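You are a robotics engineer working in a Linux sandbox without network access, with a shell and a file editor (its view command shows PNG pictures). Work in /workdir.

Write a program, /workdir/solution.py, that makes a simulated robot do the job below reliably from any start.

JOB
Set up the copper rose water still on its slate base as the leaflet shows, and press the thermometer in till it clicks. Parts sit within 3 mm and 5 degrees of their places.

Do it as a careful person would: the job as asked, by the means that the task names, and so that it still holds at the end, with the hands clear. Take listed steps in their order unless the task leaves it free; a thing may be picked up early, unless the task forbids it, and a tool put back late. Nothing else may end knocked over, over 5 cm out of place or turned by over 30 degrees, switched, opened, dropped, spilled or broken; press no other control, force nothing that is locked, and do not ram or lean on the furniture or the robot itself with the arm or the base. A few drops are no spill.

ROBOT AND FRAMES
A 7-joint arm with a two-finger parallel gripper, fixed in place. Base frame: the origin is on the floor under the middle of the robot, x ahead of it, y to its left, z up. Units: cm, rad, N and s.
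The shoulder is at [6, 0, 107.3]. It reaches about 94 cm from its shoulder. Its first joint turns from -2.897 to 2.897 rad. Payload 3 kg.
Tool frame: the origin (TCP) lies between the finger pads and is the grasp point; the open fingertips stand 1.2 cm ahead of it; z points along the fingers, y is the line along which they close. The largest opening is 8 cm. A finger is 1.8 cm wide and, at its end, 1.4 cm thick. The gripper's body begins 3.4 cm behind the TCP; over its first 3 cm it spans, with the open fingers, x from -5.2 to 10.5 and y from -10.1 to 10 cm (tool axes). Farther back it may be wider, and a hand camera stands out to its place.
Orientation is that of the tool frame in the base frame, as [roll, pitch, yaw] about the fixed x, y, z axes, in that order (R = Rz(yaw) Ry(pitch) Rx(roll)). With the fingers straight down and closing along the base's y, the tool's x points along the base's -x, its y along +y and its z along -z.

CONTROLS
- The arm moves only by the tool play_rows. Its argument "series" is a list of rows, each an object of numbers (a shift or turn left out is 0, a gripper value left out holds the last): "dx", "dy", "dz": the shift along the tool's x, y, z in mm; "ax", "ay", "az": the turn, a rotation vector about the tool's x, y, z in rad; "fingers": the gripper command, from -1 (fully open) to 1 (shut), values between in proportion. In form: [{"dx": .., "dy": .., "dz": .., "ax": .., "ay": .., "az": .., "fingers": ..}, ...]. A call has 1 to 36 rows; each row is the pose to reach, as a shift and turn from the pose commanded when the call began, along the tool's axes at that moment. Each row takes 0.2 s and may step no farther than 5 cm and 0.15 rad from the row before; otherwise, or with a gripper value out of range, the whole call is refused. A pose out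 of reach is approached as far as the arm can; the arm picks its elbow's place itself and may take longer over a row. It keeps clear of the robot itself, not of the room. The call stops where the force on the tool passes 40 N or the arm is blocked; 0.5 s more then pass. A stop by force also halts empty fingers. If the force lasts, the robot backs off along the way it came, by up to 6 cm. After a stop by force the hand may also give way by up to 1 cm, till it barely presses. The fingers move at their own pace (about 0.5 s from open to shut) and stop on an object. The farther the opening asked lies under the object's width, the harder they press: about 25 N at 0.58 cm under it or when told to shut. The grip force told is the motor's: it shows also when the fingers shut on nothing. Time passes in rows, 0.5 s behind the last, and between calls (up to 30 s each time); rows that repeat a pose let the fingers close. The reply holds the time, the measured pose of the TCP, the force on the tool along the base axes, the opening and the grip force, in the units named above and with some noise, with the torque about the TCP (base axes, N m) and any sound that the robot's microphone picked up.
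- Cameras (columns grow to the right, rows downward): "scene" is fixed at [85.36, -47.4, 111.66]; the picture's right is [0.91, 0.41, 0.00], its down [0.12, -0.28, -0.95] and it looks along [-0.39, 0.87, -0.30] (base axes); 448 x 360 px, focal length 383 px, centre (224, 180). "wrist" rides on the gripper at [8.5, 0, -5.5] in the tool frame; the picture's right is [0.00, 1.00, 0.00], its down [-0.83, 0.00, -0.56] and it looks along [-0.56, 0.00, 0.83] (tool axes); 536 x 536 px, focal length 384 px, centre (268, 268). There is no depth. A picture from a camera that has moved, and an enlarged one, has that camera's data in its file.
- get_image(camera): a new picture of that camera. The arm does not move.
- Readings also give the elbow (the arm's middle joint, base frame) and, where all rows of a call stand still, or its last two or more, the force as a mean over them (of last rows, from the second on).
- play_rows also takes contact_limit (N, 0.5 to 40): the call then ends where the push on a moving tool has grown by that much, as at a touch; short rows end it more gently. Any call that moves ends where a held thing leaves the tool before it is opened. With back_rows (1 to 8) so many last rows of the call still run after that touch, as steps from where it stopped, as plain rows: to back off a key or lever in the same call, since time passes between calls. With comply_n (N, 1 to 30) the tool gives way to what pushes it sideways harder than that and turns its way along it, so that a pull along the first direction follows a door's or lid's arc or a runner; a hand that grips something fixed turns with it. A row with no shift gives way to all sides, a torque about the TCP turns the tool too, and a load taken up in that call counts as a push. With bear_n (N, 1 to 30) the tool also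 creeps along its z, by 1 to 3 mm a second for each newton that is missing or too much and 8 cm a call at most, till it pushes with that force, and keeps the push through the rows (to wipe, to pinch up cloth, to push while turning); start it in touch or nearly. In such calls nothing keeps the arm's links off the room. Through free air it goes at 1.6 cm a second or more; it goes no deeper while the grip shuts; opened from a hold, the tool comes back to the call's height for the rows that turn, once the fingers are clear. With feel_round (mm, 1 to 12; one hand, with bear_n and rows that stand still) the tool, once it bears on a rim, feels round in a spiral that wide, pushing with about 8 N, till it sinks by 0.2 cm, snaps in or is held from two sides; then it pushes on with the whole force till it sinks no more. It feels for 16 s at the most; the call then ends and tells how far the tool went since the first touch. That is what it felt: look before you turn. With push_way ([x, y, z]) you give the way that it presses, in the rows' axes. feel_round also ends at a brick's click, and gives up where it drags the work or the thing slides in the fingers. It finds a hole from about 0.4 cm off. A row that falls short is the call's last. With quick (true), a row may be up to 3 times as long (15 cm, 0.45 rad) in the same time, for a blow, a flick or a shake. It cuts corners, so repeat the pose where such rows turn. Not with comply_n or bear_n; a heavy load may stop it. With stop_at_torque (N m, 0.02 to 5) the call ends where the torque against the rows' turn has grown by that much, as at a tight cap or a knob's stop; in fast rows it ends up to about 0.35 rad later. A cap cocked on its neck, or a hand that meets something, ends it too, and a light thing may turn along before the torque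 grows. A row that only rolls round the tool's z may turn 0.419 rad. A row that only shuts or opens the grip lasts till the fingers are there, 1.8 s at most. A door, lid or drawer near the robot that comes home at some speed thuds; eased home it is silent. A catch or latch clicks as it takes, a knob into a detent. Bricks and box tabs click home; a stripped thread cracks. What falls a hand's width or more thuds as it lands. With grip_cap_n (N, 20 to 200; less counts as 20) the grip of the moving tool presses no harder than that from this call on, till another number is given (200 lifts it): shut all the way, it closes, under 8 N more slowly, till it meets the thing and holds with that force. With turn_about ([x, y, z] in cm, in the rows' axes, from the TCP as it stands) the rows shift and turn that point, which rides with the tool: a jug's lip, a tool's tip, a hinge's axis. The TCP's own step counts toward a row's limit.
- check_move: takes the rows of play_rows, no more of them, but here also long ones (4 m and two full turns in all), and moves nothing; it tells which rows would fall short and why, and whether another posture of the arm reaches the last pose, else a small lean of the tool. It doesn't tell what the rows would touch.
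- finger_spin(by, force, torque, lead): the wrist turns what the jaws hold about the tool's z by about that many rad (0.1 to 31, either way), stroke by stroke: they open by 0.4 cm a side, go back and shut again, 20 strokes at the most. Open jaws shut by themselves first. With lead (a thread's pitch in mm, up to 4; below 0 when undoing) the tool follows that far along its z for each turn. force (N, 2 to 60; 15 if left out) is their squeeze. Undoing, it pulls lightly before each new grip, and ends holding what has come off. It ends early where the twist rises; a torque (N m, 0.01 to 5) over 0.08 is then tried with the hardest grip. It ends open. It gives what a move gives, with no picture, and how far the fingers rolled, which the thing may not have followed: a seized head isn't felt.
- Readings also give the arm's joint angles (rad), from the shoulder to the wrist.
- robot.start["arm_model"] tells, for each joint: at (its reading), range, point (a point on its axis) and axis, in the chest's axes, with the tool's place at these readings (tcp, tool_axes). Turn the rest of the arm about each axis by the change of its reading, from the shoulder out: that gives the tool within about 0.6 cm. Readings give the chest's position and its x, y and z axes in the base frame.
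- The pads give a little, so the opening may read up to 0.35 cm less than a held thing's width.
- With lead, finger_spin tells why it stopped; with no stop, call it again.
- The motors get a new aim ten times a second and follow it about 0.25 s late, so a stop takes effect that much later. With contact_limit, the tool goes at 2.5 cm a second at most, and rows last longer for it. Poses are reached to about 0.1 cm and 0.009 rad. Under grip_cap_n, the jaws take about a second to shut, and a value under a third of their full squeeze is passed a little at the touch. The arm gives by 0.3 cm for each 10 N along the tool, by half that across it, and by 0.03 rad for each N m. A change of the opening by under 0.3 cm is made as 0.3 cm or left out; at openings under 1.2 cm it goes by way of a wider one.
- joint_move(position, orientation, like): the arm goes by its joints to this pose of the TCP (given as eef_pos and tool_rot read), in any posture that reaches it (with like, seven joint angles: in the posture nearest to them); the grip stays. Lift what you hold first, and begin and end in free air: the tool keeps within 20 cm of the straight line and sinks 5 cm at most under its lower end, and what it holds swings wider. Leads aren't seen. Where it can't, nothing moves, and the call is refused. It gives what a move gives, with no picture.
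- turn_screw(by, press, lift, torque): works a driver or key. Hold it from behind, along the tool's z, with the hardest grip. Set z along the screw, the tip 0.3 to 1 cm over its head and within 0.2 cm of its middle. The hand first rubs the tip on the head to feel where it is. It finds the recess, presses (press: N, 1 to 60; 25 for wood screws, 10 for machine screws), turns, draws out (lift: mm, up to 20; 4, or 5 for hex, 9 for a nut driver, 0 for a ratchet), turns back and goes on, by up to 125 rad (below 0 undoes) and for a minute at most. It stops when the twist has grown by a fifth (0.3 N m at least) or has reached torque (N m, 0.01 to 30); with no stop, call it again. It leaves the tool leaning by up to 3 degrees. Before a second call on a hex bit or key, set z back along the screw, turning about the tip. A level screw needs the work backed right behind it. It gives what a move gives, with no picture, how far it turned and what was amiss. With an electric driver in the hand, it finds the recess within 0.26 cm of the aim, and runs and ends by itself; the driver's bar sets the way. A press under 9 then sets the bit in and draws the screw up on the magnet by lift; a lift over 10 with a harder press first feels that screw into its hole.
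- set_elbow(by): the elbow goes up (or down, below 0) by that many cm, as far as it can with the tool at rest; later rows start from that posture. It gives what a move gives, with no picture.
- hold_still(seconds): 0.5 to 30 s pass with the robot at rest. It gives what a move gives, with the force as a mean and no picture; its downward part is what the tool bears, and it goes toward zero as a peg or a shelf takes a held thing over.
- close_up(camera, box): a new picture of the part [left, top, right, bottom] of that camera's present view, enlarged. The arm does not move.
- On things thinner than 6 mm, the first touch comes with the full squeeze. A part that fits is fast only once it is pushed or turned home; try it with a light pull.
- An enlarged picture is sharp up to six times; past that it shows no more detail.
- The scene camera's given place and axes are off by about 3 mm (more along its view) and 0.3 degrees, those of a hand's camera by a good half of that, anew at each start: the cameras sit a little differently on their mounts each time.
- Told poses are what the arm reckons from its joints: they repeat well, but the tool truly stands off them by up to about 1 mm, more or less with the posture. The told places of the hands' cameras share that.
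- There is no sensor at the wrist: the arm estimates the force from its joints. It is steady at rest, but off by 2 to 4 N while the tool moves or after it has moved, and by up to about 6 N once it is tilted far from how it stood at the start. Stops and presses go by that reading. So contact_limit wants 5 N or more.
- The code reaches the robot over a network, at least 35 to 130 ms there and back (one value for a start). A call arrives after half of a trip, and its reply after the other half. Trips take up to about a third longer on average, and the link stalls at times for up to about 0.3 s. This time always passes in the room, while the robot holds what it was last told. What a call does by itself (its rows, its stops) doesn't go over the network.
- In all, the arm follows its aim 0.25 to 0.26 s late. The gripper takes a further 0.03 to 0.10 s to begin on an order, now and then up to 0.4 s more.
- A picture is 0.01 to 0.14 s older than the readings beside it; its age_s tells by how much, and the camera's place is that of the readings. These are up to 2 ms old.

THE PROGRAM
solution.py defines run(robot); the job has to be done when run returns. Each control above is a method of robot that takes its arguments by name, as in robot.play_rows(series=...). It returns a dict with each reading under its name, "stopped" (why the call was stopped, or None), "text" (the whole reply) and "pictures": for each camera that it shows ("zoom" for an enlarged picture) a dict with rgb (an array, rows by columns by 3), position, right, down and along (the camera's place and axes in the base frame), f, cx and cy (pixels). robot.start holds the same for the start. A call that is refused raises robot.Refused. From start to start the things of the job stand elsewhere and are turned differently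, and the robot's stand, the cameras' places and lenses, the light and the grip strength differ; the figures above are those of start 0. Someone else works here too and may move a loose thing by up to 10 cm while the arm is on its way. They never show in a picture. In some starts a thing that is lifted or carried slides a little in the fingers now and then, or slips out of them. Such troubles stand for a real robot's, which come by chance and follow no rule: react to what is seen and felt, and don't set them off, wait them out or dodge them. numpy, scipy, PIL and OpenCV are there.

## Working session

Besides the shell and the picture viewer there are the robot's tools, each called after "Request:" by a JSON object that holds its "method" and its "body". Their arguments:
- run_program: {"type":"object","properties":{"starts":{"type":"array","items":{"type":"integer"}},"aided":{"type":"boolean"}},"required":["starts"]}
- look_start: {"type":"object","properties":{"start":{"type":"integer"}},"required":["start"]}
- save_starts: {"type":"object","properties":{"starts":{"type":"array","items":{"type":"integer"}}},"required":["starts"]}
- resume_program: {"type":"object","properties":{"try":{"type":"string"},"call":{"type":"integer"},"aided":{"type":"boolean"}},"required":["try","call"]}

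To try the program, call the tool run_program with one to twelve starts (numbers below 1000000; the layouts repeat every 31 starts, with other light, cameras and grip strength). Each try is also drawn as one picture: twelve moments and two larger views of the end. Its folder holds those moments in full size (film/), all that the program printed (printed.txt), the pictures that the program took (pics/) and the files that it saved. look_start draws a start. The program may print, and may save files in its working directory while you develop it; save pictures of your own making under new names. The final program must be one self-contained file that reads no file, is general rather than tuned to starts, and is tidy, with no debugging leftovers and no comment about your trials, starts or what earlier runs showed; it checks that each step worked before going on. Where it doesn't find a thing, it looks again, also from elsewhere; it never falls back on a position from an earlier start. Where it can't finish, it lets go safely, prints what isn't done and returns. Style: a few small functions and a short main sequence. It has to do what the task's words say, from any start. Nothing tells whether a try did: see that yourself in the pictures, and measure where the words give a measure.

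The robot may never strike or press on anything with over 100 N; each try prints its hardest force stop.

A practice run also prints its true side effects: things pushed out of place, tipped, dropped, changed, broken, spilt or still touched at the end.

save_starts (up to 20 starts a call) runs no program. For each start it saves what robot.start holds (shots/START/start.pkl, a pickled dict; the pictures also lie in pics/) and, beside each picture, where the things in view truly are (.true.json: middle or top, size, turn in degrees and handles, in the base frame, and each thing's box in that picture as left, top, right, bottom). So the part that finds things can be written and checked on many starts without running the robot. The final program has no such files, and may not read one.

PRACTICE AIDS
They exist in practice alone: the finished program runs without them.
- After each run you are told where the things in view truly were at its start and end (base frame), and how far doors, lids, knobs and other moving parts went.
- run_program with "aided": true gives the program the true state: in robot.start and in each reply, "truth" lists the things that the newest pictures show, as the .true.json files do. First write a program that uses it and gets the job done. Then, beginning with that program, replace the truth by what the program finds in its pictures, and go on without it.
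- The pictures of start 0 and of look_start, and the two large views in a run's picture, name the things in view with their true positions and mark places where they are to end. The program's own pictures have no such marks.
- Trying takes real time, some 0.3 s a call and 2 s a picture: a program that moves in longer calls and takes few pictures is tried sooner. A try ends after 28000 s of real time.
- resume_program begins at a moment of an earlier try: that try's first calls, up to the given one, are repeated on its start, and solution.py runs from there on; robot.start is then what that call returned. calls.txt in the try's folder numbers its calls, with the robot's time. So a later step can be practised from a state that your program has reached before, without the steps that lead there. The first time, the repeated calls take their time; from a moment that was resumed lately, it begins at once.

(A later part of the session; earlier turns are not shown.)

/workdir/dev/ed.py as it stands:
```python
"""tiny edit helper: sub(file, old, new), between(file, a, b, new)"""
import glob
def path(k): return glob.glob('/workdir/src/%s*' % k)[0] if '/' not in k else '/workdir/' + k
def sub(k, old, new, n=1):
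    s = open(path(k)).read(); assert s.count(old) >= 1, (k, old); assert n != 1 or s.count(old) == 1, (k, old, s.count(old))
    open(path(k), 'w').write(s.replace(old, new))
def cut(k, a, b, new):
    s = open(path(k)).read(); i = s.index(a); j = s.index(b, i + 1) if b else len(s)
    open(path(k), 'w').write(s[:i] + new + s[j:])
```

```bash
cd /workdir
for s in 3 7 8; do echo == $s; cut -c1-105 runs/015_start$s/note.txt | sed -n '/^pipe/,$p' | grep -v -E "cost|press" | head -24 | sed 's/stopped in.*//'; done; grep -h -E "lower" runs/015_start*/note.txt | grep -c stopped; for s in 0 1 2 3 6 7 8 10; do awk -v s=$s '/^[a-z]/{n=$1} /lower/{c[n]++; if($0~/stopped/)h[n]=h[n]" "$2} END{printf "%s: ",s; for(k in h) printf "%s(%s ) ",k,substr(h[k],1,40); print ""}' runs/015_start$s/note.txt; done
```

```text
== 3
pipe #279 t489/537 q3 -0.1
 see#283 0.55 d[-0.04  0.08 -0.06] e[-0.03  0.06 -0.13] t0/0.3
 grip#289 w1.51 d[ 0.03  0.02 -0.01][ 0. -0.  0.] e[-0.04  0.09 -0.09] t1/0.4
 grip#291 w1.51 d[0.04 0.02 0.02][ 0. -0. -0.] e[-0.13  0.04 -0.12] t0/0.1
 lower#293 h-0.03 F[ 1. -2. -1.] 
 see#296 0.57 d[-0.02 -0.12 -0.13] e[-0.06  0.1  -0.11] t0/1.3
thermometer #296 t513/565 q3 -0.1
 see#300 0.65 d[-0.    0.03 -0.06] e[ 0.01  0.09 -0.01] t0/0.7
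 grip#306 w2.88 d[-0.05  0.01 -0.01][-0.   -0.01  0.01] e[-0.04  0.1  -0.06] t0/0.5
 grip#308 w2.88 d[-0.02 -0.    0.03][ 0.   -0.    0.01] e[-0.06  0.11 -0.12] t0/0.2
 lower#310 h0.89 F[ 1. -1.  2.] 
 grip#312 w2.88 d[ 0.    0.03 -0.02][ 0.    0.   -0.01] e[-0.08  0.07 -0.06] t0/0.4
 lower#314 h0.96 F[ 0. -0.  2.] 
 grip#316 w2.88 d[-0.01 -0.02  0.01][-0.   -0.01 -0.  ] e[-0.    0.13 -0.12] t0/0.4
 lower#318 h0.91 F[2. 0. 2.] 
 grip#320 w2.88 d[0.01 0.02 0.03][0. 0. 0.] e[-0.13  0.13 -0.03] t0/0.1
 lower#322 h0.95 F[ 0. -0.  0.] 
 grip#324 w2.88 d[-0.02 -0.   -0.01][ 0.   -0.    0.01] e[-0.    0.15 -0.1 ] t0/0.5
 lower#326 h0.94 F[ 2. -1.  1.] 
 grip#328 w2.88 d[-0.01  0.01 -0.01][-0.    0.01 -0.01] e[-0.1   0.14 -0.13] t1/0.6
 lower#330 h1.01 F[ 2. -2. -1.] 
 grip#332 w2.88 d[-0.02 -0.    0.  ][-0.   -0.    0.01] e[-0.09  0.14 -0.13] t0/0.4
 lower#334 h0.93 F[ 2. -2.  2.] 
 grip#336 w2.88 d[-0.01 -0.02  0.03][ 0.   -0.    0.01] e[-0.01  0.17 -0.1 ] t0/0.2
== 7
pipe #305 t538/573 q3 0.3
 see#309 0.56 d[-0.06  0.   -0.05] e[ 0.   -0.1  -0.14] t0/0.3
 grip#315 w1.53 d[-0.   -0.    0.02][ 0. -0.  0.] e[ 0.01 -0.09 -0.09] t0/0.1
 grip#317 w1.53 d[ 0.04 -0.02 -0.04][-0. -0. -0.] e[ 0.03 -0.1  -0.08] t0/0.1
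 lower#319 h-0.02 F[-1. -1. -0.] 
 see#322 0.56 d[-0.06 -0.01 -0.1 ] e[-0.01 -0.02 -0.08] t0/1.2
thermometer #322 t563/598 q3 0.4
 see#326 0.72 d[-0.01 -0.   -0.04] e[ 0.02 -0.06  0.01] t0/0.2
 grip#332 w2.91 d[ 0.03 -0.03 -0.02][ 0.  0. -0.] e[ 0.01 -0.04 -0.05] t0/0.1
 grip#334 w2.91 d[ 0.03 -0.    0.02][-0.    0.    0.01] e[-0.02 -0.06 -0.05] t0/0.2
 lower#336 h1.04 F[ 1. -1.  1.] 
 grip#338 w2.91 d[-0.05  0.03  0.01][-0.   -0.   -0.01] e[-0.01 -0.07 -0.07] t0/0.2
 lower#340 h0.94 F[ 1. -2.  2.] 
 grip#342 w2.91 d[ 0.01  0.   -0.02][ 0.01 -0.    0.01] e[ 0.06 -0.03 -0.02] t1/0.6
 lower#344 h1.06 F[ 2. -3.  2.] 
 grip#346 w2.91 d[ 0.03 -0.03  0.02][-0.    0.    0.01] e[ 0.04 -0.08 -0.06] t1/0.5
 lower#348 h1.16 F[-1. -2.  1.] 
 grip#350 w2.91 d[-0.02  0.04 -0.01][-0. -0. -0.] e[ 0.02 -0.06 -0.04] t0/0.2
 lower#352 h1.00 F[ 3. -2.  2.] 
 grip#354 w2.91 d[ 0.03 -0.03 -0.01][-0.01  0.    0.  ] e[-0.01 -0.11  0.  ] t0/0.3
 lower#356 h1.07 F[ 1. -1.  2.] 
 grip#358 w2.91 d[-0.02  0.01  0.03][-0.    0.    0.01] e[-0.04 -0.04 -0.05] t0/0.3
 lower#360 h1.01 F[-0. -1.  2.] 
 grip#362 w2.91 d[-0.03  0.02 -0.01][ 0.   -0.   -0.01] e[-0.05 -0.03 -0.01] t0/0.2
== 8
pipe #280 t505/552 q3 -0.0
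 see#284 0.55 d[-0.05  0.02 -0.04] e[-0.02 -0.07 -0.09] t0/0.3
 grip#290 w1.52 d[ 0.   -0.02  0.02][ 0. -0. -0.] e[-0.03 -0.08 -0.07] t1/0.5
 grip#292 w1.52 d[ 0.04 -0.02 -0.03][-0. -0.  0.] e[ 0.02 -0.13 -0.06] t0/0.5
 lower#294 h0.02 F[-2. -3. -0.] 
 see#297 0.57 d[ 0.04 -0.07 -0.08] e[-0.01 -0.01 -0.06] t0/0.8
thermometer #297 t531/577 q3 0.0
 see#301 0.07 d[0.48 0.34 0.02] e[-3.57  3.59 -0.13] t90/0.7
 TROUBLE#301 it is not where it was
 AGAIN thermometer lost #307
 TROUBLE#307 it is nowhere to be seen
65
0: thermometer( h0.98 h0.76 h0.62 ) tripod( h0.07 ) bottle( h0.46 h0.59 ) 
1: thermometer( h0.69 ) lid( h2.30 h2.26 ) bottle( h0.49 h0.47 ) 
2: thermometer( h0.95 h0.77 h0.62 ) lid( h2.33 ) bottle( h0.49 ) 
3: thermometer( h0.89 h0.96 h0.91 h0.95 h0.94 h1.01 h0. ) boiler( h-0.03 ) 
6: wick( h-0.03 ) thermometer( h0.73 h0.64 ) bottle( h0.48 h0.52 ) 
7: wick( h0.26 ) thermometer( h1.04 h0.94 h1.06 h1.16 h1.00 h1.07 h1. ) bottle( h0.40 h0.40 ) 
8: sieve( h-0.03 ) lid( h0.23 ) 
10: thermometer( h0.74 h0.66 ) lid( h0.04 ) bottle( h0.50 h0.60 ) 
```

```bash
cd /workdir && cat build.sh && wc -l src/* && cat src/10_parts.py src/11_shapes.py src/12_kit.py
```

```text
#!/bin/bash
# usage: build.sh [dev files...]
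cd /workdir; cat src/*.py "$@" > solution.py; python3 -m py_compile solution.py && echo built $(wc -l < solution.py)
   86 src/10_parts.py
   30 src/11_shapes.py
   60 src/12_kit.py
  240 src/20_vision.py
  147 src/30_arm.py
   82 src/40_bench.py
  141 src/50_find.py
   95 src/60_plan.py
  163 src/70_handle.py
 1044 total
"""Sets up the copper rose water still on its slate base and presses the thermometer home.

Every part is described by the outline of its turned surfaces. The hand camera fits these outlines
to its pictures: on the table to find a part, in the fingers to see how it is held, and on the
still to check that it sits. Lengths are in cm, angles in rad, poses are 4 x 4 matrices.
"""
from collections import namedtuple
from itertools import takewhile

import cv2
import numpy as np
from scipy.ndimage import maximum_filter1d, minimum_filter
from scipy.spatial import cKDTree
from scipy.spatial.transform import Rotation

# ------------------------------------------------------------------------------------------ poses


def pose(at=(0, 0, 0), turn=(0, 0, 0)):
    """The pose with this origin and rotation vector."""
    result = np.eye(4)
    result[:3, :3] = Rotation.from_rotvec(turn).as_matrix()
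    result[:3, 3] = at
    return result


def apply(frame, points):
    return np.asarray(points, float) @ frame[:3, :3].T + frame[:3, 3]


def nudged(frame, step):
    """The pose shifted by step[:3] and turned by step[3:], both along its own axes."""
    return frame @ pose(step[:3], step[3:])


def raised(frame, height):
    return pose((0, 0, height)) @ frame


def turn_of(frame):
    return Rotation.from_matrix(frame[:3, :3]).as_rotvec()


def yaw_of(frame):
    return np.arctan2(frame[1, 0], frame[0, 0])


def lean_of(frame):
    return np.arccos(np.clip(frame[2, 2], -1, 1))


def unit(vectors):
    return vectors / (np.linalg.norm(vectors, axis=-1, keepdims=True) + 1e-12)


def grid(*axes):
    return np.stack(np.meshgrid(*axes), -1).reshape(-1, len(axes)).astype(float)


inv = np.linalg.inv

# ---------------------------------------------------------------------------------------- the kit

Lathe = namedtuple("Lathe", "profile frame drawn")


def lathe(numbers, at=(0, 0, 0), turn=(0, 0, 0), drawn="all"):
    """A turned body. Its profile (r, z, r, z, ...) runs out along the foot, up, and back inside.

    drawn tells which of its edges show in pictures: "all", "sides" or None.
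    """
    return Lathe(np.reshape(numbers, (-1, 2)).astype(float), pose(at, turn), drawn)


def thrice(numbers, radius, at=(0, 0, 0)):
    angles = np.radians([90, 210, 330])
    return [lathe(numbers, np.add(at, [radius * np.cos(a), radius * np.sin(a), 0])) for a in angles]


def stroke(start, end):
    """A straight line on the leaflet, which leans back from its foot."""
    a, b = apply(pose((0, 0, 0.5), (1.065, 0, 0)), [[*start, 0], [*end, 0]])
    turn = unit(np.cross([0, 0, 1], b - a)) * np.arccos(unit(b - a)[2])
    return lathe([.01, 0, .01, np.linalg.norm(b - a)], a, turn)


SHAPES = {
    "burner": [lathe([0, 0, 2.27, 0, 2.35, .08, 2.35, 2.3, 2.05, 2.6, .9, 2.6, .9, 3.2, .65, 3.2, .54, 3.08, .54, 2.6, 0, 2.6])],
    "wick": [lathe([0, 0, .45, 0, .45, .55, 1.01, .55, 1.01, 1.6, .35, 1.6, .35, 1.95, .27, 1.95, .27, 2.4, 0, 2.4])],
    "ring": [lathe([4.11, 0, 4.39, 0, 4.39, 6.57, 4.21, 6.57, 4.11, 6.46, 4.11, 0])],
    "boiler": [lathe([0, 0, 4.0, 0, 4.0, .7, 4.6, .7, 4.8, 1.55, 4.77, 3.55, 4.48, 4.55, 3.6, 5.45, 2.77, 5.7, 2.77, 7.58, 2.66, 7.58, 2.54, 7.42, 2.54, 5.77, 2.06, 5.77])],
    "sieve": [lathe([0, 0, 2.45, 0, 2.45, .2, .55, .2, .55, 1.68, .45, 1.78, 0, 1.78])],
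    "column": [lathe([2.21, 0, 2.44, 0, 2.44, 1.0, 2.84, 1.0, 2.84, 1.4, 2.74, 1.5, 2.74, 5.7, 2.84, 5.7, 2.84, 6.2, 2.67, 6.2, 2.55, 6.07, 2.55, 1.4, 2.21, 1.4, 2.21, 0])],
    "basket": [lathe([0, 0, 2.3, 0, 2.44, .14, 2.44, 3.2, 2.36, 3.2, 2.36, 2.9]), lathe([2.35, 3.0, .55, 3.0], drawn=None), lathe([.55, 3.3, .55, 5.48, .45, 5.58, 0, 5.58])],
    "helmet": [lathe([0, 0, 2.44, 0, 2.44, 1.0, 2.85, 1.0, 3.35, 1.6, 3.59, 2.2, 3.36, 3.05, 2.52, 3.78, .9, 4.62, .9, 6.2, .66, 6.2, .5, 6.04, .5, 4.1])],
    "bottle": [lathe([0, 0, 1.65, 0, 1.84, .2, 1.84, 1.37]), lathe([1.85, 1.37, 1.85, 4.18]), lathe([1.84, 4.18, 1.84, 4.7, 1.7, 5.1, 1.35, 5.42, .9, 5.6, .9, 6.75, .6, 6.75, .52, 5.8])],
    "funnel": [lathe([0, 0, .45, 0, .45, 1.49, .95, 1.49, .95, 1.8, 2.1, 3.08, 2.1, 4.08, 2.03, 4.08, 2.03, 3.11, .33, 1.58, .33, 0])],
    "tripod": [lathe([3.68, 10.32, 4.05, 10.32, 4.05, 12.3, 3.78, 12.3, 3.68, 12.19, 3.68, 10.32])] + thrice([0, 0, .39, 0, .39, 11.9, .3, 12.0, 0, 12.0], 4.55),
    "pot": [lathe([.5, 0, 3.57, 0, 3.57, 1.0, 4.04, 1.0, 4.04, 1.3, 3.85, 1.55, 3.85, 7.3, 4.02, 7.5, 4.02, 7.75, 3.78, 7.75, 3.67, 7.63, 3.67, .5, 1.0, .5, 1.0, 1.2, .75, 1.2, .5, .9, .5, 0])],
    "coil": [lathe([0, 0, .42, 0, .42, 2.5, 1.04, 2.5, 1.04, 2.9, 0, 2.9]), lathe([0, 8.4, .8, 8.4, .8, 9.8]), lathe([.8, 9.8, .8, 11.37, .7, 11.37, .5, 11.17, .5, 10.0]),
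             lathe([2.27, 3.3, 2.64, 3.7, 2.64, 7.0, 2.27, 7.4, 1.95, 7.0, 1.95, 3.7, 2.27, 3.3], drawn=None), lathe([2.65, 3.7, 2.65, 6.9]),
             *(lathe([2.66, z, 2.66, z + .01]) for z in (4.5, 5.3, 6.1))],
    "lid": [lathe([.89, 0, 3.57, 0, 3.57, .6, 4.0, .6, 4.0, .8, 1.25, .8, 1.25, 2.2, .89, 2.2, .89, 0])],
    "pipe": [lathe([0, 2.1, .42, 2.1, .42, 3.25, .83, 3.25, .83, 3.73, .48, 3.73], (-7.75, 0, 0)), lathe([.48, 3.73, .48, 4.7], (-7.75, 0, 0), drawn="sides"),
             lathe([0, 0, .42, 0, .42, 1.18, .83, 1.18, .83, 1.66, .48, 1.66], (7.75, 0, 0)), lathe([.48, 1.66, .48, 4.7], (7.75, 0, 0), drawn="sides"),
             lathe([.48, -6.6, .48, 6.6], (0, 0, 5.83), (0, np.pi / 2, 0), "sides"),
             lathe([0, 5.23, .78, 5.23, .78, 6.45]), lathe([.78, 6.45, .78, 7.66, .54, 7.66, .42, 7.53, .42, 6.4])],
    "thermometer": [lathe([0, 0, .34, 0, .34, 1.09, .7, 1.09, .7, 1.49, 1.5, 1.49, 1.5, 2.57, 1.36, 2.7, 0, 2.7])],
}
SLATE = ([lathe([4.9, 0, 4.9, .6, 4.62, .6, 4.5, .48, 4.5, 0], (-7.75, 0, 0)),
          lathe([2.8, 0, 2.8, .5, 2.57, .5, 2.45, .38, 2.45, 0], (-7.75, 0, 0)),
          lathe([2.3, 0, 2.3, .6, 2.07, .6, 1.95, .48, 1.95, 0], (7.75, 0, 0))]
         + thrice([.85, 0, .85, 1.2, .61, 1.2, .46, 1.05, .46, 0], 4.55, (7.75, 0, 0)))
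LEAFLET = ([stroke((x0, y), (x1, y)) for x0, x1, y in ((-21, 21, 0), (7.4, 19.6, 1.4), (7.4, 19.6, 7))]
           + [stroke((x, y0), (x, y1)) for x, y0, y1 in ((-21, 0, 18), (21, 0, 18), (7.4, 1.4, 7), (19.6, 1.4, 7))])


def middle_of(shape):
    return np.mean([apply(body.frame, [0, 0, body.profile[:, 1].mean()]) for body in shape], 0)


def skin(shape):
    """Points on the whole surface of a shape."""
    points = []
    for body in shape:
        for a, b in zip(body.profile, body.profile[1:]):
            for r, z in np.linspace(a, b, int(np.linalg.norm(b - a) / 0.3) + 2):
                angle = np.linspace(0, 2 * np.pi, int(20 * r) + 1, endpoint=False)
                points.append(apply(body.frame, np.c_[r * np.cos(angle), r * np.sin(angle), z + 0 * angle]))
    return np.vstack(points)


def boxes(*limits):
    """Points that fill these boxes (x from, x to, y from, y to, z from, z to)."""
    return np.vstack([grid(*[np.linspace(a, b, int((b - a) / 0.6) + 2) for a, b in np.reshape(box, (3, 2))]) for box in limits])


TABLE, SLATE_TOP, TOWER = 74.0, 75.8, 7.75
SKINS = {name: skin(shape) for name, shape in SHAPES.items()}
SKINS["slate"] = np.vstack([skin(SLATE), boxes([-14.6, 14.2, -6.5, 6.5, -1.8, 0],      # the slate itself
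                                               [-7, 11, -18.3, -14.7, -1.8, 1.2],      # the rack
                                               [27.5, 32, -16, -12, -1.8, 1.2],        # the block
                                               [-9.6, -6.4, -11.8, -9.3, -1.8, 2.1],   # the pipe's cradle
                                               [-6.4, 9, -11.8, -9.3, -1.8, 0],
                                               [-58, -39, 35, 37, 6, 12])])            # the jars
SKINS["leaflet"] = np.vstack([apply(pose(turn=(1.065, 0, 0)), boxes([-21.5, 21.5, 0, 31, 0, 0.3])), boxes([-21.5, 21.5, 0, 20, 0, 0.3])])

# Where a part may wait in a holder, in the slate's frame.
HOLDERS = {"wick": (-4.8, -16.5, .6), "funnel": (.7, -16.5, -.3), "coil": (7.7, -16.5, -1.2),
           "thermometer": (29.7, -14, .1), "pipe": (-.27, -10.47, -1.2)}

# The parts in the leaflet's order: what each goes on, how far its foot is above the foot of that, how
# deep it goes in, and where it is gripped (height, width, and the radius for a grip on the wall).
Part = namedtuple("Part", "title on rise depth height width wall")
KIT = {
    "burner": Part("spirit burner", "slate", 0, 0.6, 2.1, 4.7, 0),
    "wick": Part("wick holder", "burner", 2.62, 0.6, 2.0, 2.05, 0),
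    "ring": Part("stove ring", "slate", 0, 5.1, 5.9, 0.4, 4.22),
    "boiler": Part("boiler", "ring", 5.85, 0.7, 7.15, 5.55, 0),
    "sieve": Part("sieve plate", "boiler", 5.77, 1.8, 1.7, 1.1, 0),
    "column": Part("column", "boiler", 6.58, 1.4, 5.2, 5.7, 0),
    "basket": Part("petal basket", "column", 1.4, 4.8, 5.4, 1.1, 0),
    "helmet": Part("helmet", "column", 5.2, 1.8, 6.0, 1.8, 0),
    "bottle": Part("bottle", "slate", 0, 1.2, 4.3, 3.7, 0),
    "funnel": Part("funnel", "bottle", 5.28, 1.5, 3.9, 4.2, 0),
    "tripod": Part("tripod", "slate", 0, 9.4, 11.7, 0.45, 3.83),
    "pot": Part("cooler pot", "tripod", 11.4, 0.9, 6.8, 0.45, 3.78),
    "coil": Part("cooling coil", "pot", -1.0, 8.75, 10.5, 1.6, 0),
    "lid": Part("cooler lid", "coil", 8.15, 3.2, 2.3, 2.5, 0),
    "pipe": Part("swan neck pipe", "coil", 10.19, 1.2, 7.75, 1.56, 0),
    "thermometer": Part("thermometer", "pipe", 6.52, 1.15, 2.25, 3.0, 0),
}
LEFT = ("burner", "wick", "ring", "boiler", "sieve", "column", "basket", "helmet")
TURNS = {"tripod": 3, "pipe": 1}        # the parts that are not round, and how many ways round they fit
NARROW = ("sieve", "basket")            # let go inside a neck, where the fingers have little room
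```

```bash
cd /workdir && cat src/20_vision.py src/30_arm.py
```

```text
# ----------------------------------------------------------------------------------------- seeing


class Picture:
    """A picture of the hand camera, with the tool's pose and opening at that moment."""

    def __init__(self, data, tool, opening, mount):
        self.told = np.eye(4)
        self.told[:3] = np.column_stack([data[k] for k in ("right", "down", "along", "position")])
        self.camera = self.told @ mount
        self.tool, self.opening = tool, opening
        self.focal, self.centre = data["f"], np.array([data["cx"], data["cy"]]) - 0.5
        self.rgb = cv2.GaussianBlur(np.float32(data["rgb"]), (0, 0), 0.8)
        self.maps = {}

    def pixels(self, points):
        local = (points - self.camera[:3, 3]) @ self.camera[:3, :3]
        return self.centre + self.focal * local[..., :2] / np.maximum(local[..., 2:], 1.0)

    def covers(self, pixels, border=4):
        return np.all((pixels > border) & (pixels < np.array(self.rgb.shape[1::-1]) - border), -1)

    def scale(self, point):
        """Pixels per cm at this point."""
        return self.focal / max((point - self.camera[:3, 3]) @ self.camera[:3, 2], 1.0)

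    def edges(self, blur=0):
        """Per pixel, the edge's doubled direction as a vector, of length near 1 on a clear edge."""
        if not self.maps:
            gx, gy = (cv2.Sobel(self.rgb, -1, *d, scale=1 / 8) for d in ((1, 0), (0, 1)))
            xx, yy, xy = (gx * gx).sum(2), (gy * gy).sum(2), (gx * gy).sum(2)
            floor = (0.6 + 0.012 * self.rgb.mean(2)) ** 2 + 0.4 * cv2.GaussianBlur(xx + yy, (0, 0), 2.5)
            self.maps[0] = np.dstack([xx - yy, 2 * xy]) / (xx + yy + floor)[..., None]
        if blur not in self.maps:
            self.maps[blur] = cv2.GaussianBlur(self.maps[0], (0, 0), blur)
        return self.maps[blur]


def sample(image, pixels):
    return cv2.remap(image, np.float32(pixels), None, cv2.INTER_LINEAR)


def lathe_edges(body, eye):
    """Points, tangents and outward normals of a lathe's creases and silhouette, as seen from eye."""
    eye = apply(inv(body.frame), eye)
    r, z = body.profile.T
    slope = unit(np.diff(body.profile, axis=0))
    nr, nz = slope[:, 1], -slope[:, 0]
    away, towards = np.hypot(*eye[:2]) + 1e-9, np.arctan2(eye[1], eye[0])
    lead = nz * (eye[2] - z[:-1]) - nr * r[:-1]
    rows = []
    for k in np.flatnonzero((r > 0) & (body.drawn == "all")):
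        angle = np.linspace(0, 2 * np.pi, int(16 + 10 * r[k]), endpoint=False) + k
        before, after = max(k - 1, 0), min(k, len(slope) - 1)
        if before != after and slope[before] @ slope[after] > 0.79:
            facing = [nr[j] * away * np.cos(angle - towards) + lead[j] > 0 for j in (before, after)]
            angle = angle[facing[0] != facing[1]]
        normal = unit(np.array([nr[before] + nr[after], nz[before] + nz[after]]))
        rows += [(a, r[k], z[k], 0, 1, 0, *normal) for a in angle]
    for k in np.flatnonzero(np.abs(lead) < np.abs(nr) * away):
        spread = np.arccos(-lead[k] / (nr[k] * away))
        count = int(np.hypot(r[k + 1] - r[k], z[k + 1] - z[k]) / 0.3)
        for share in (np.arange(count) + 0.5) / max(count, 1):
            place = body.profile[k] + share * (body.profile[k + 1] - body.profile[k])
            rows += [(towards + s * spread, *place, slope[k, 0], 0, slope[k, 1], nr[k], nz[k]) for s in (-1, 1)]
    angle, r, z, out, around, up, nr, nz = np.reshape(rows, (-1, 8)).T
    c, s = np.cos(angle), np.sin(angle)
    turn = body.frame[:3, :3].T
    return (apply(body.frame, np.c_[r * c, r * s, z]), np.c_[out * c - around * s, out * s + around * c, up] @ turn,
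            np.c_[nr * c, nr * s, nz] @ turn)


def behind_lathe(body, points, eye):
    """Which of the points this lathe hides from eye."""
    points, eye = apply(inv(body.frame), points), apply(inv(body.frame), eye)
    ray = eye - points
    rise = np.where(np.abs(ray[:, 2:]) < 1e-4, 1e-4, ray[:, 2:])
    (r, z), (dr, dz) = body.profile[:-1].T, np.diff(body.profile, axis=0).T
    first, more = (z - points[:, 2:]) / rise, dz / rise
    x, y = points[:, :1] + first * ray[:, :1], points[:, 1:2] + first * ray[:, 1:2]
    dx, dy = more * ray[:, :1], more * ray[:, 1:2]
    a, b, c = dx * dx + dy * dy - dr * dr + 1e-12, x * dx + y * dy - r * dr, x * x + y * y - r * r
    square = b * b - a * c
    share = (np.multiply.outer([-1, 1], np.sqrt(np.abs(square))) - b) / a
    way = first + share * more
    return ((square > 0) & (share >= 0) & (share <= 1) & (way > 0) & (way < 1)).any((0, 2))


FINGER_BOXES = np.array([[[-1.0, 0.0, -0.7], [1.0, 1.5, 1.3]], [[-1.1, 0.7, -1.5], [1.1, 2.1, -0.5]],
                         [[-1.2, 1.1, -3.5], [1.2, 2.8, -1.3]]])


def behind_fingers(picture, points):
    """Which of the points (base frame) the fingers hide."""
    points, eye = apply(inv(picture.tool), points), apply(inv(picture.tool), picture.camera[:3, 3])
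    hidden = np.zeros(len(points), bool)
    for side in ([1, 1, 1], [1, -1, 1]):
        for box in (FINGER_BOXES + [0, picture.opening / 2 - 0.05, 0]) * side:
            way = (box[:, None] - points) / (eye - points + 1e-9)
            hidden |= np.maximum(way.min(0).max(1), 0) < way.max(0).min(1)
    return hidden


def in_view(picture, points):
    return picture.covers(picture.pixels(points)) & ~behind_fingers(picture, points)


def outline(picture, shape, frame, others=(), cropped=True):
    """The edge points (own frame) of a shape at this pose that the picture shows, and their normals there.

    others are (shape, pose) pairs that may stand in the way.
    """
    eye = apply(inv(frame), picture.camera[:3, 3])
    points, tangents, normals = map(np.vstack, zip(*[lathe_edges(b, eye) for b in shape if b.drawn]))
    lifted = apply(frame, points + 0.03 * normals)
    shown = in_view(picture, lifted) | (not cropped)
    for bodies, place in ((shape, frame), *others):
        local, eye = apply(inv(place), lifted), apply(inv(place), picture.camera[:3, 3])
        for body in bodies:
            shown[shown] = ~behind_lathe(body, local[shown], eye)
    points, tangents = points[shown], tangents[shown]
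    along = unit(picture.pixels(apply(frame, points + 0.01 * tangents)) - picture.pixels(apply(frame, points)))
    return points, along[:, ::-1] * [1, -1]


def agreement(picture, frame, points, normals, steps, blur=0):
    """For each nudge of the pose, how well the outline lies on the picture's edges (-1 to 1)."""
    if not len(points):
        return np.zeros(len(steps))
    turned = points @ Rotation.from_rotvec(steps[:, 3:]).as_matrix().transpose(0, 2, 1) if steps[:, 3:].any() else points
    found = sample(picture.edges(blur), picture.pixels(apply(frame, turned + steps[:, None, :3])))
    nx, ny = normals.T
    return (found[..., 0] @ (nx * nx - ny * ny) + found[..., 1] @ (2 * nx * ny)) / len(points)


def misfit(picture, frame, points, normals, reach):
    """For each outline point: the way to the nearest edge (px), its weight, and its change per cm of shift."""
    places = apply(frame, points)
    pixels = picture.pixels(places)
    offsets = np.arange(-2 * reach - 2, 2 * reach + 2.1) / 2
    strip = sample(picture.rgb, pixels[:, None] + offsets[:, None] * normals[:, None])
    strength = np.linalg.norm(strip[:, 2:] - strip[:, :-2], axis=2)
    left, middle, right = strength[:, :-2], strength[:, 1:-1], strength[:, 2:]
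    merit = ((middle > left) & (middle >= right)) * np.sqrt(middle) * np.exp(-(offsets[2:-2] / reach) ** 2)
    best = np.arange(len(points)), merit.argmax(1)
    left, middle, right = left[best], middle[best], right[best]
    way = offsets[2:-2][best[1]] + 0.25 * (left - right) / np.minimum(left + right - 2 * middle, -1e-6)
    floor = 1.2 + 0.02 * strip.mean((1, 2))
    weight = (merit[best] > 0) * middle ** 4 / (middle ** 4 + floor ** 4)
    change = np.stack([((picture.pixels(places + 0.01 * e) - pixels) * normals).sum(1) / 0.01 for e in np.eye(3)], 1)
    return np.clip(way, -reach, reach), weight / (1 + (3 * way / reach) ** 2), change


def leverage(frame, places, change):
    """The change of each misfit with a nudge of frame that carries these places (base frame) along."""
    return np.c_[change @ frame[:3, :3], np.cross(places - frame[:3, 3], change) @ frame[:3, :3]]


def refine(pictures, shape, frame, spread, others=()):
    """The pose that fits best near frame, and its score. spread is the play of each of the six nudges."""
    total = np.zeros(6)
    for reach in (4, 3, 2, 2):
        normal, pull = np.eye(6), -total
        outlines = [outline(picture, shape, frame, others) for picture in pictures]
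        for picture, (points, normals) in zip(pictures, outlines):
            if len(points):
                way, weight, change = misfit(picture, frame, points, normals, reach)
                rows = leverage(frame, apply(frame, points), change) * spread
                normal, pull = normal + 0.3 * (rows.T * weight) @ rows, pull + 0.3 * (rows.T * weight) @ way
        step = np.linalg.solve(normal, pull)
        frame, total = nudged(frame, step * spread), total + step
    counts = [len(points) for points, _ in outlines]
    scores = [agreement(picture, frame, *edges, np.zeros((1, 6)))[0] for picture, edges in zip(pictures, outlines)]
    return frame, np.dot(scores, counts) / max(sum(counts), 30)


def fit(pictures, shape, frame, spread, others=(), starts=3):
    """Searches within +-spread (six nudges) of frame. Returns the best pose and its score."""
    spread, random = np.array(spread, float), np.random.default_rng(0)
    outlines = [outline(picture, shape, frame, others) for picture in pictures]
    outlines = [(p[::len(p) // 200 + 1], n[::len(p) // 200 + 1]) for p, n in outlines]
    scale = max(picture.scale(frame[:3, 3]) for picture in pictures)
    size = max(np.linalg.norm(apply(b.frame, np.insert(b.profile, 1, 0, 1)), axis=1).max() for b in shape)
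    pixels = scale * np.array([1, 1, 1, size, size, size])
    steps, width = random.uniform(-1, 1, (3000, 6)) * spread, spread
    for _ in range(4):
        cell = np.prod(np.maximum(2 * width * pixels / 3, 1)) / 3000
        grain = 3 * max(cell, 1) ** (1 / max(np.sum(width * pixels > 1.5), 1))
        blur = 0 if grain < 3.5 else int(grain / 2 + 0.5)
        scores = sum(len(p) * agreement(picture, frame, p, n, steps, blur) for picture, (p, n) in zip(pictures, outlines))
        leaders = []
        while len(leaders) < (starts if blur == 0 else 12) and scores.max() > -np.inf:
            leaders.append(steps[scores.argmax()])
            scores[np.abs((steps - leaders[-1]) * pixels).max(1) < grain] = -np.inf
        if blur == 0:
            break
        width = np.minimum(spread, 1.2 * grain / pixels)
        steps = np.clip(np.repeat(leaders, 400, 0) + random.uniform(-1, 1, (400 * len(leaders), 6)) * width, -spread, spread)
    return max((refine(pictures, shape, nudged(frame, s), spread, others) for s in leaders[:starts]), key=lambda r: r[1])


def search(pictures, shape, frames, reach, room=None, others=()):
    """The best fit (pose, score) of a shape among level shifts of up to reach from any of the frames.

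    room tells for points how far they are from where the shape's middle can't be.
    """
    shifts = grid(*[np.linspace(-reach, reach, int(reach / 0.18) + 2)] * 2, [0])
    middle, peaks = middle_of(shape), []
    for frame in frames:
        kept = shifts[room(apply(frame, middle) + shifts) > 0.8] if room else shifts
        steps, total, count = np.c_[kept @ frame[:3, :3], 0 * kept], np.zeros(len(kept)), np.zeros(len(kept))
        for picture in pictures:
            seen = in_view(picture, apply(frame, middle) + kept)
            if seen.any():
                points, normals = outline(picture, shape, frame, cropped=False)
                chosen = np.random.default_rng(0).permutation(len(points))[:70]
                total[seen] += agreement(picture, frame, points[chosen], normals[chosen], steps[seen], 1.3)
                count += seen
        if count.any():
            merit = total / (count + 0.5)
            peaks.append((merit.max(), nudged(frame, steps[merit.argmax()])))
    found = [refine(pictures, shape, frame, np.array([.3, .3, .03, .01, .01, .05]), others)
             for _, frame in sorted(peaks, key=lambda peak: -peak[0])[:5 + len(peaks) // 100]]
    return max(found, key=lambda result: result[1], default=(None, 0))


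def calibrate(pictures, shape, frame):
    """Pictures of one upright shape from several sides tell its pose and how the camera sits on its mount."""
    spread, normal, pull = np.array([1, 1, .02, 0, 0, .05, .2, .2, .2, .004, .004, .004]), np.eye(12), np.zeros(12)
    for picture in pictures:
        seen, _ = fit([picture], shape, frame, [.7, .7, .5, .005, .005, .015], starts=6)
        points, normals = outline(picture, shape, seen)
        way, weight, change = misfit(picture, seen, points, normals, 2)
        places = apply(frame, points)
        way += ((picture.pixels(apply(seen, points)) - picture.pixels(places)) * normals).sum(1)
        rows = np.c_[leverage(frame, places, change), -leverage(picture.camera, places, change)] * spread
        normal, pull = normal + 0.1 * (rows.T * weight) @ rows, pull + 0.1 * (rows.T * weight) @ way
    step = np.linalg.solve(normal, pull) * spread
    return nudged(frame, step[:6]), nudged(np.eye(4), step[6:])

# ---------------------------------------------------------------------------------------- the arm

SHOULDER = np.array([6.0, 0.0, 107.3])
UPPER_ARM, FOREARM, FOREARM_KINK, WRIST_BACK, WRIST_ASIDE = 32.66, 39.28, 0.212, 20.7, 8.8
CAMERA = pose((8.5, 0, -5.5), (0, -0.5978, 0)) @ pose(turn=(0, 0, np.pi / 2))
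UP = np.array([0.0, 0.0, 1.0])


def tool_pose(at, heading, tilt=0.0):
    """Fingers down, the camera looking along heading; tilt swings the fingertips that way."""
    return pose(at, (0, 0, heading)) @ pose(turn=(0, np.pi - tilt, 0))


def bearing(point):
    return np.arctan2(point[1] - SHOULDER[1], point[0] - SHOULDER[0])


def polar(tool):
    """The tool's bearing, distance and height, its roll against that bearing, and the turn left over."""
    heading, side = np.arctan2(-tool[0, 1], tool[1, 1]), bearing(tool[:3, 3])
    roll = (heading - side + 2.36) % (2 * np.pi) - 2.36
    rest = turn_of(inv(tool_pose((0, 0, 0), heading)) @ tool)
    return np.r_[side, np.hypot(*(tool[:2, 3] - SHOULDER[:2])), tool[2, 3], roll, rest]


def from_polar(numbers):
    side, distance, height, roll = numbers[:4]
    at = (SHOULDER[0] + distance * np.cos(side), SHOULDER[1] + distance * np.sin(side), height)
    return tool_pose(at, side + roll) @ pose(turn=numbers[4:])


def between(start, end, stride=3.5, turn=0.12):
    """Poses from start to end that swing round the shoulder and roll the way the wrist allows."""
    a, b = polar(start), polar(end)
    gap = np.abs(b - a)
    length = np.linalg.norm([gap[0] * max(a[1], b[1]), gap[1], gap[2]])
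    angle = np.hypot(b[0] + b[3] - a[0] - a[3], np.linalg.norm(gap[4:]))
    count = int(max(length / stride, angle / turn)) + 1
    return [from_polar(a + (b - a) * k / count) for k in range(1, count + 1)]


def arm_balls(tool):
    """Balls (x, y, z, radius) round the wrist and forearm with the elbow up; None if out of reach."""
    ahead = tool[:3, 2]
    flange = tool[:3, 3] - WRIST_BACK * ahead
    last_joint = np.linspace(-3.4, 1.8, 131)[:, None]
    axle = np.cos(last_joint) * tool[:3, 1] + np.sin(last_joint) * tool[:3, 0]
    outward = np.sin(last_joint) * tool[:3, 1] - np.cos(last_joint) * tool[:3, 0]
    wrist = flange - WRIST_ASIDE * outward
    span, line = np.linalg.norm(wrist - SHOULDER, axis=1, keepdims=True), unit(wrist - SHOULDER)
    under = unit(line * line[:, 2:] - UP)
    dip = FOREARM_KINK + np.arccos(np.clip((FOREARM ** 2 + span ** 2 - UPPER_ARM ** 2) / (2 * FOREARM * span), -1, 1))
    forearm = np.cos(dip) * line + np.sin(dip) * under
    skew, twist = np.abs((axle * forearm).sum(1)), (axle * np.cross(line, under)).sum(1)
    k = np.argmin(skew - 0.1 * twist)
    bend = np.arctan2(forearm[k] @ outward[k], forearm[k] @ ahead)
    if not (23 < span[k] < 71.3 and bend > -0.35 and skew[k] < 0.04 and twist[k] > 0.3):
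        return None
    wrist, axle, forearm = wrist[k], axle[k], forearm[k]
    centres = [flange + 7 * ahead, flange, wrist, wrist + 7.5 * axle, wrist - 10 * forearm + 8 * axle,
               wrist - 20 * forearm + 4 * axle, wrist - 29 * forearm]
    return np.c_[centres, [5.5, 5.5, 5.5, 5.5, 4.5, 6, 6.5]]


HAND_BALLS = np.vstack([grid([-1.2, 0, 1.2], np.linspace(-9.2, 9.2, 15), [-4.4], [1.4]),
                        grid([-1.6, 1.6], np.linspace(-9.0, 9.0, 9), [-7, -10, -13], [1.9]),
                        grid([-4.2], [-0.8, 0.8], [-5.2, -7.2], [1.5]),
                        [[9.1, 0, -6.6, 2.5], [6.5, 0, -8, 1.2], [4.5, 0, -9, 1.2]]])
FINGER_BALLS = np.vstack([grid([-0.55, 0, 0.55], [0.35, 1.05], [0.85, 0.3, -0.3], [0.4]),
                          grid([-0.6, 0, 0.6], [1.35], [-1.2], [0.55]),
                          grid([-0.55, 0.55], [1.9], [-2.0, -2.9], [0.8])])


def hand_balls(opening):
    finger = FINGER_BALLS + [0, opening / 2, 0, 0]
    return np.vstack([HAND_BALLS, finger, finger * [1, -1, 1, 1]])


def carried(frame, balls):
    return np.c_[apply(frame, balls[:, :3]), balls[:, 3]]


class Trouble(Exception):
    """A step did not work out."""


class Hand:
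    """The robot's moves and pictures, in terms of poses."""

    def __init__(self, robot):
        self.robot, self.mount = robot, np.eye(4)
        self.held, self.grip = None, None       # the part in the fingers, and its pose in the tool's frame
        self.note(robot.start)

    def note(self, reply, sent=None):
        """Takes in the readings. Rows count from the arm's aim, which lies near the pose sent if that was reached."""
        self.tool = self.aim = pose(reply["eef_pos"], Rotation.from_euler("xyz", reply["tool_rot"]).as_rotvec())
        self.opening, self.reply = reply["grip_width"], reply
        if sent is not None and not reply["stopped"] and "out of reach" not in reply["text"]:
            lag = inv(self.tool) @ sent
            if np.abs(lag[:3, 3]).max() < 0.2 and np.abs(turn_of(lag)).max() < 0.02:
                self.aim = self.tool @ pose(0.7 * lag[:3, 3], 0.7 * turn_of(lag))

    def empty(self):
        return self.opening < 0.08 or "left the tool" in self.reply["text"]

    def follow(self, poses, opening=None, **options):
        """Goes through the poses. Returns whether nothing stopped it."""
        while poses:
            steps = list(takewhile(lambda step: np.linalg.norm(turn_of(step)) < 2.6, inv(self.aim) @ np.array(poses[:36])))
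            rows = [dict(zip(("dx", "dy", "dz", "ax", "ay", "az"), map(float, [*(10 * s[:3, 3]), *turn_of(s)]))) for s in steps]
            if opening is not None:
                rows = [dict(row, fingers=float(np.clip(1 - opening / 4, -1, 1))) for row in rows]
            self.note(self.robot.play_rows(series=rows, **options), poses[len(rows) - 1])
            if self.held and self.empty():
                raise Trouble("it slipped out of the fingers")
            if self.reply["stopped"] or "out of reach" in self.reply["text"]:
                return not self.reply["stopped"]
            poses = poses[len(rows):]
        return True

    def go(self, goal, stride=3.5, **options):
        return self.follow(between(self.aim, goal, stride) + [goal], **options)

    def set_jaws(self, opening, **options):
        self.follow([self.aim], opening, **options)

    def raise_elbow(self):
        """On long ways the elbow sinks to one side, where it might meet things."""
        if abs(self.reply["joint angles"][2]) > 0.4:
            self.note(self.robot.set_elbow(by=30))

    def look(self, around=None):
        """A picture at rest, enlarged to the points around if they are given."""
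        if around is None:
            data = self.robot.get_image(camera="wrist")["pictures"]["wrist"]
        else:
            lens = self.robot.start["pictures"]["wrist"]
            local, size = apply(inv(self.tool @ CAMERA), around), lens["rgb"].shape[0]
            pixels = np.clip(lens["f"] * local[:, :2] / np.maximum(local[:, 2:], 1) + size / 2, 0, size)
            width = int(np.clip(np.ptp(pixels, axis=0).max(), size / 3, size))
            corner = np.clip((pixels.min(0) + pixels.max(0) - width) / 2, 0, size - width).astype(int).tolist()
            box = corner + [corner[0] + width, corner[1] + width]
            data = self.robot.close_up(camera="wrist", box=box)["pictures"]["zoom"]
        return Picture(data, self.tool, self.opening, self.mount)
```

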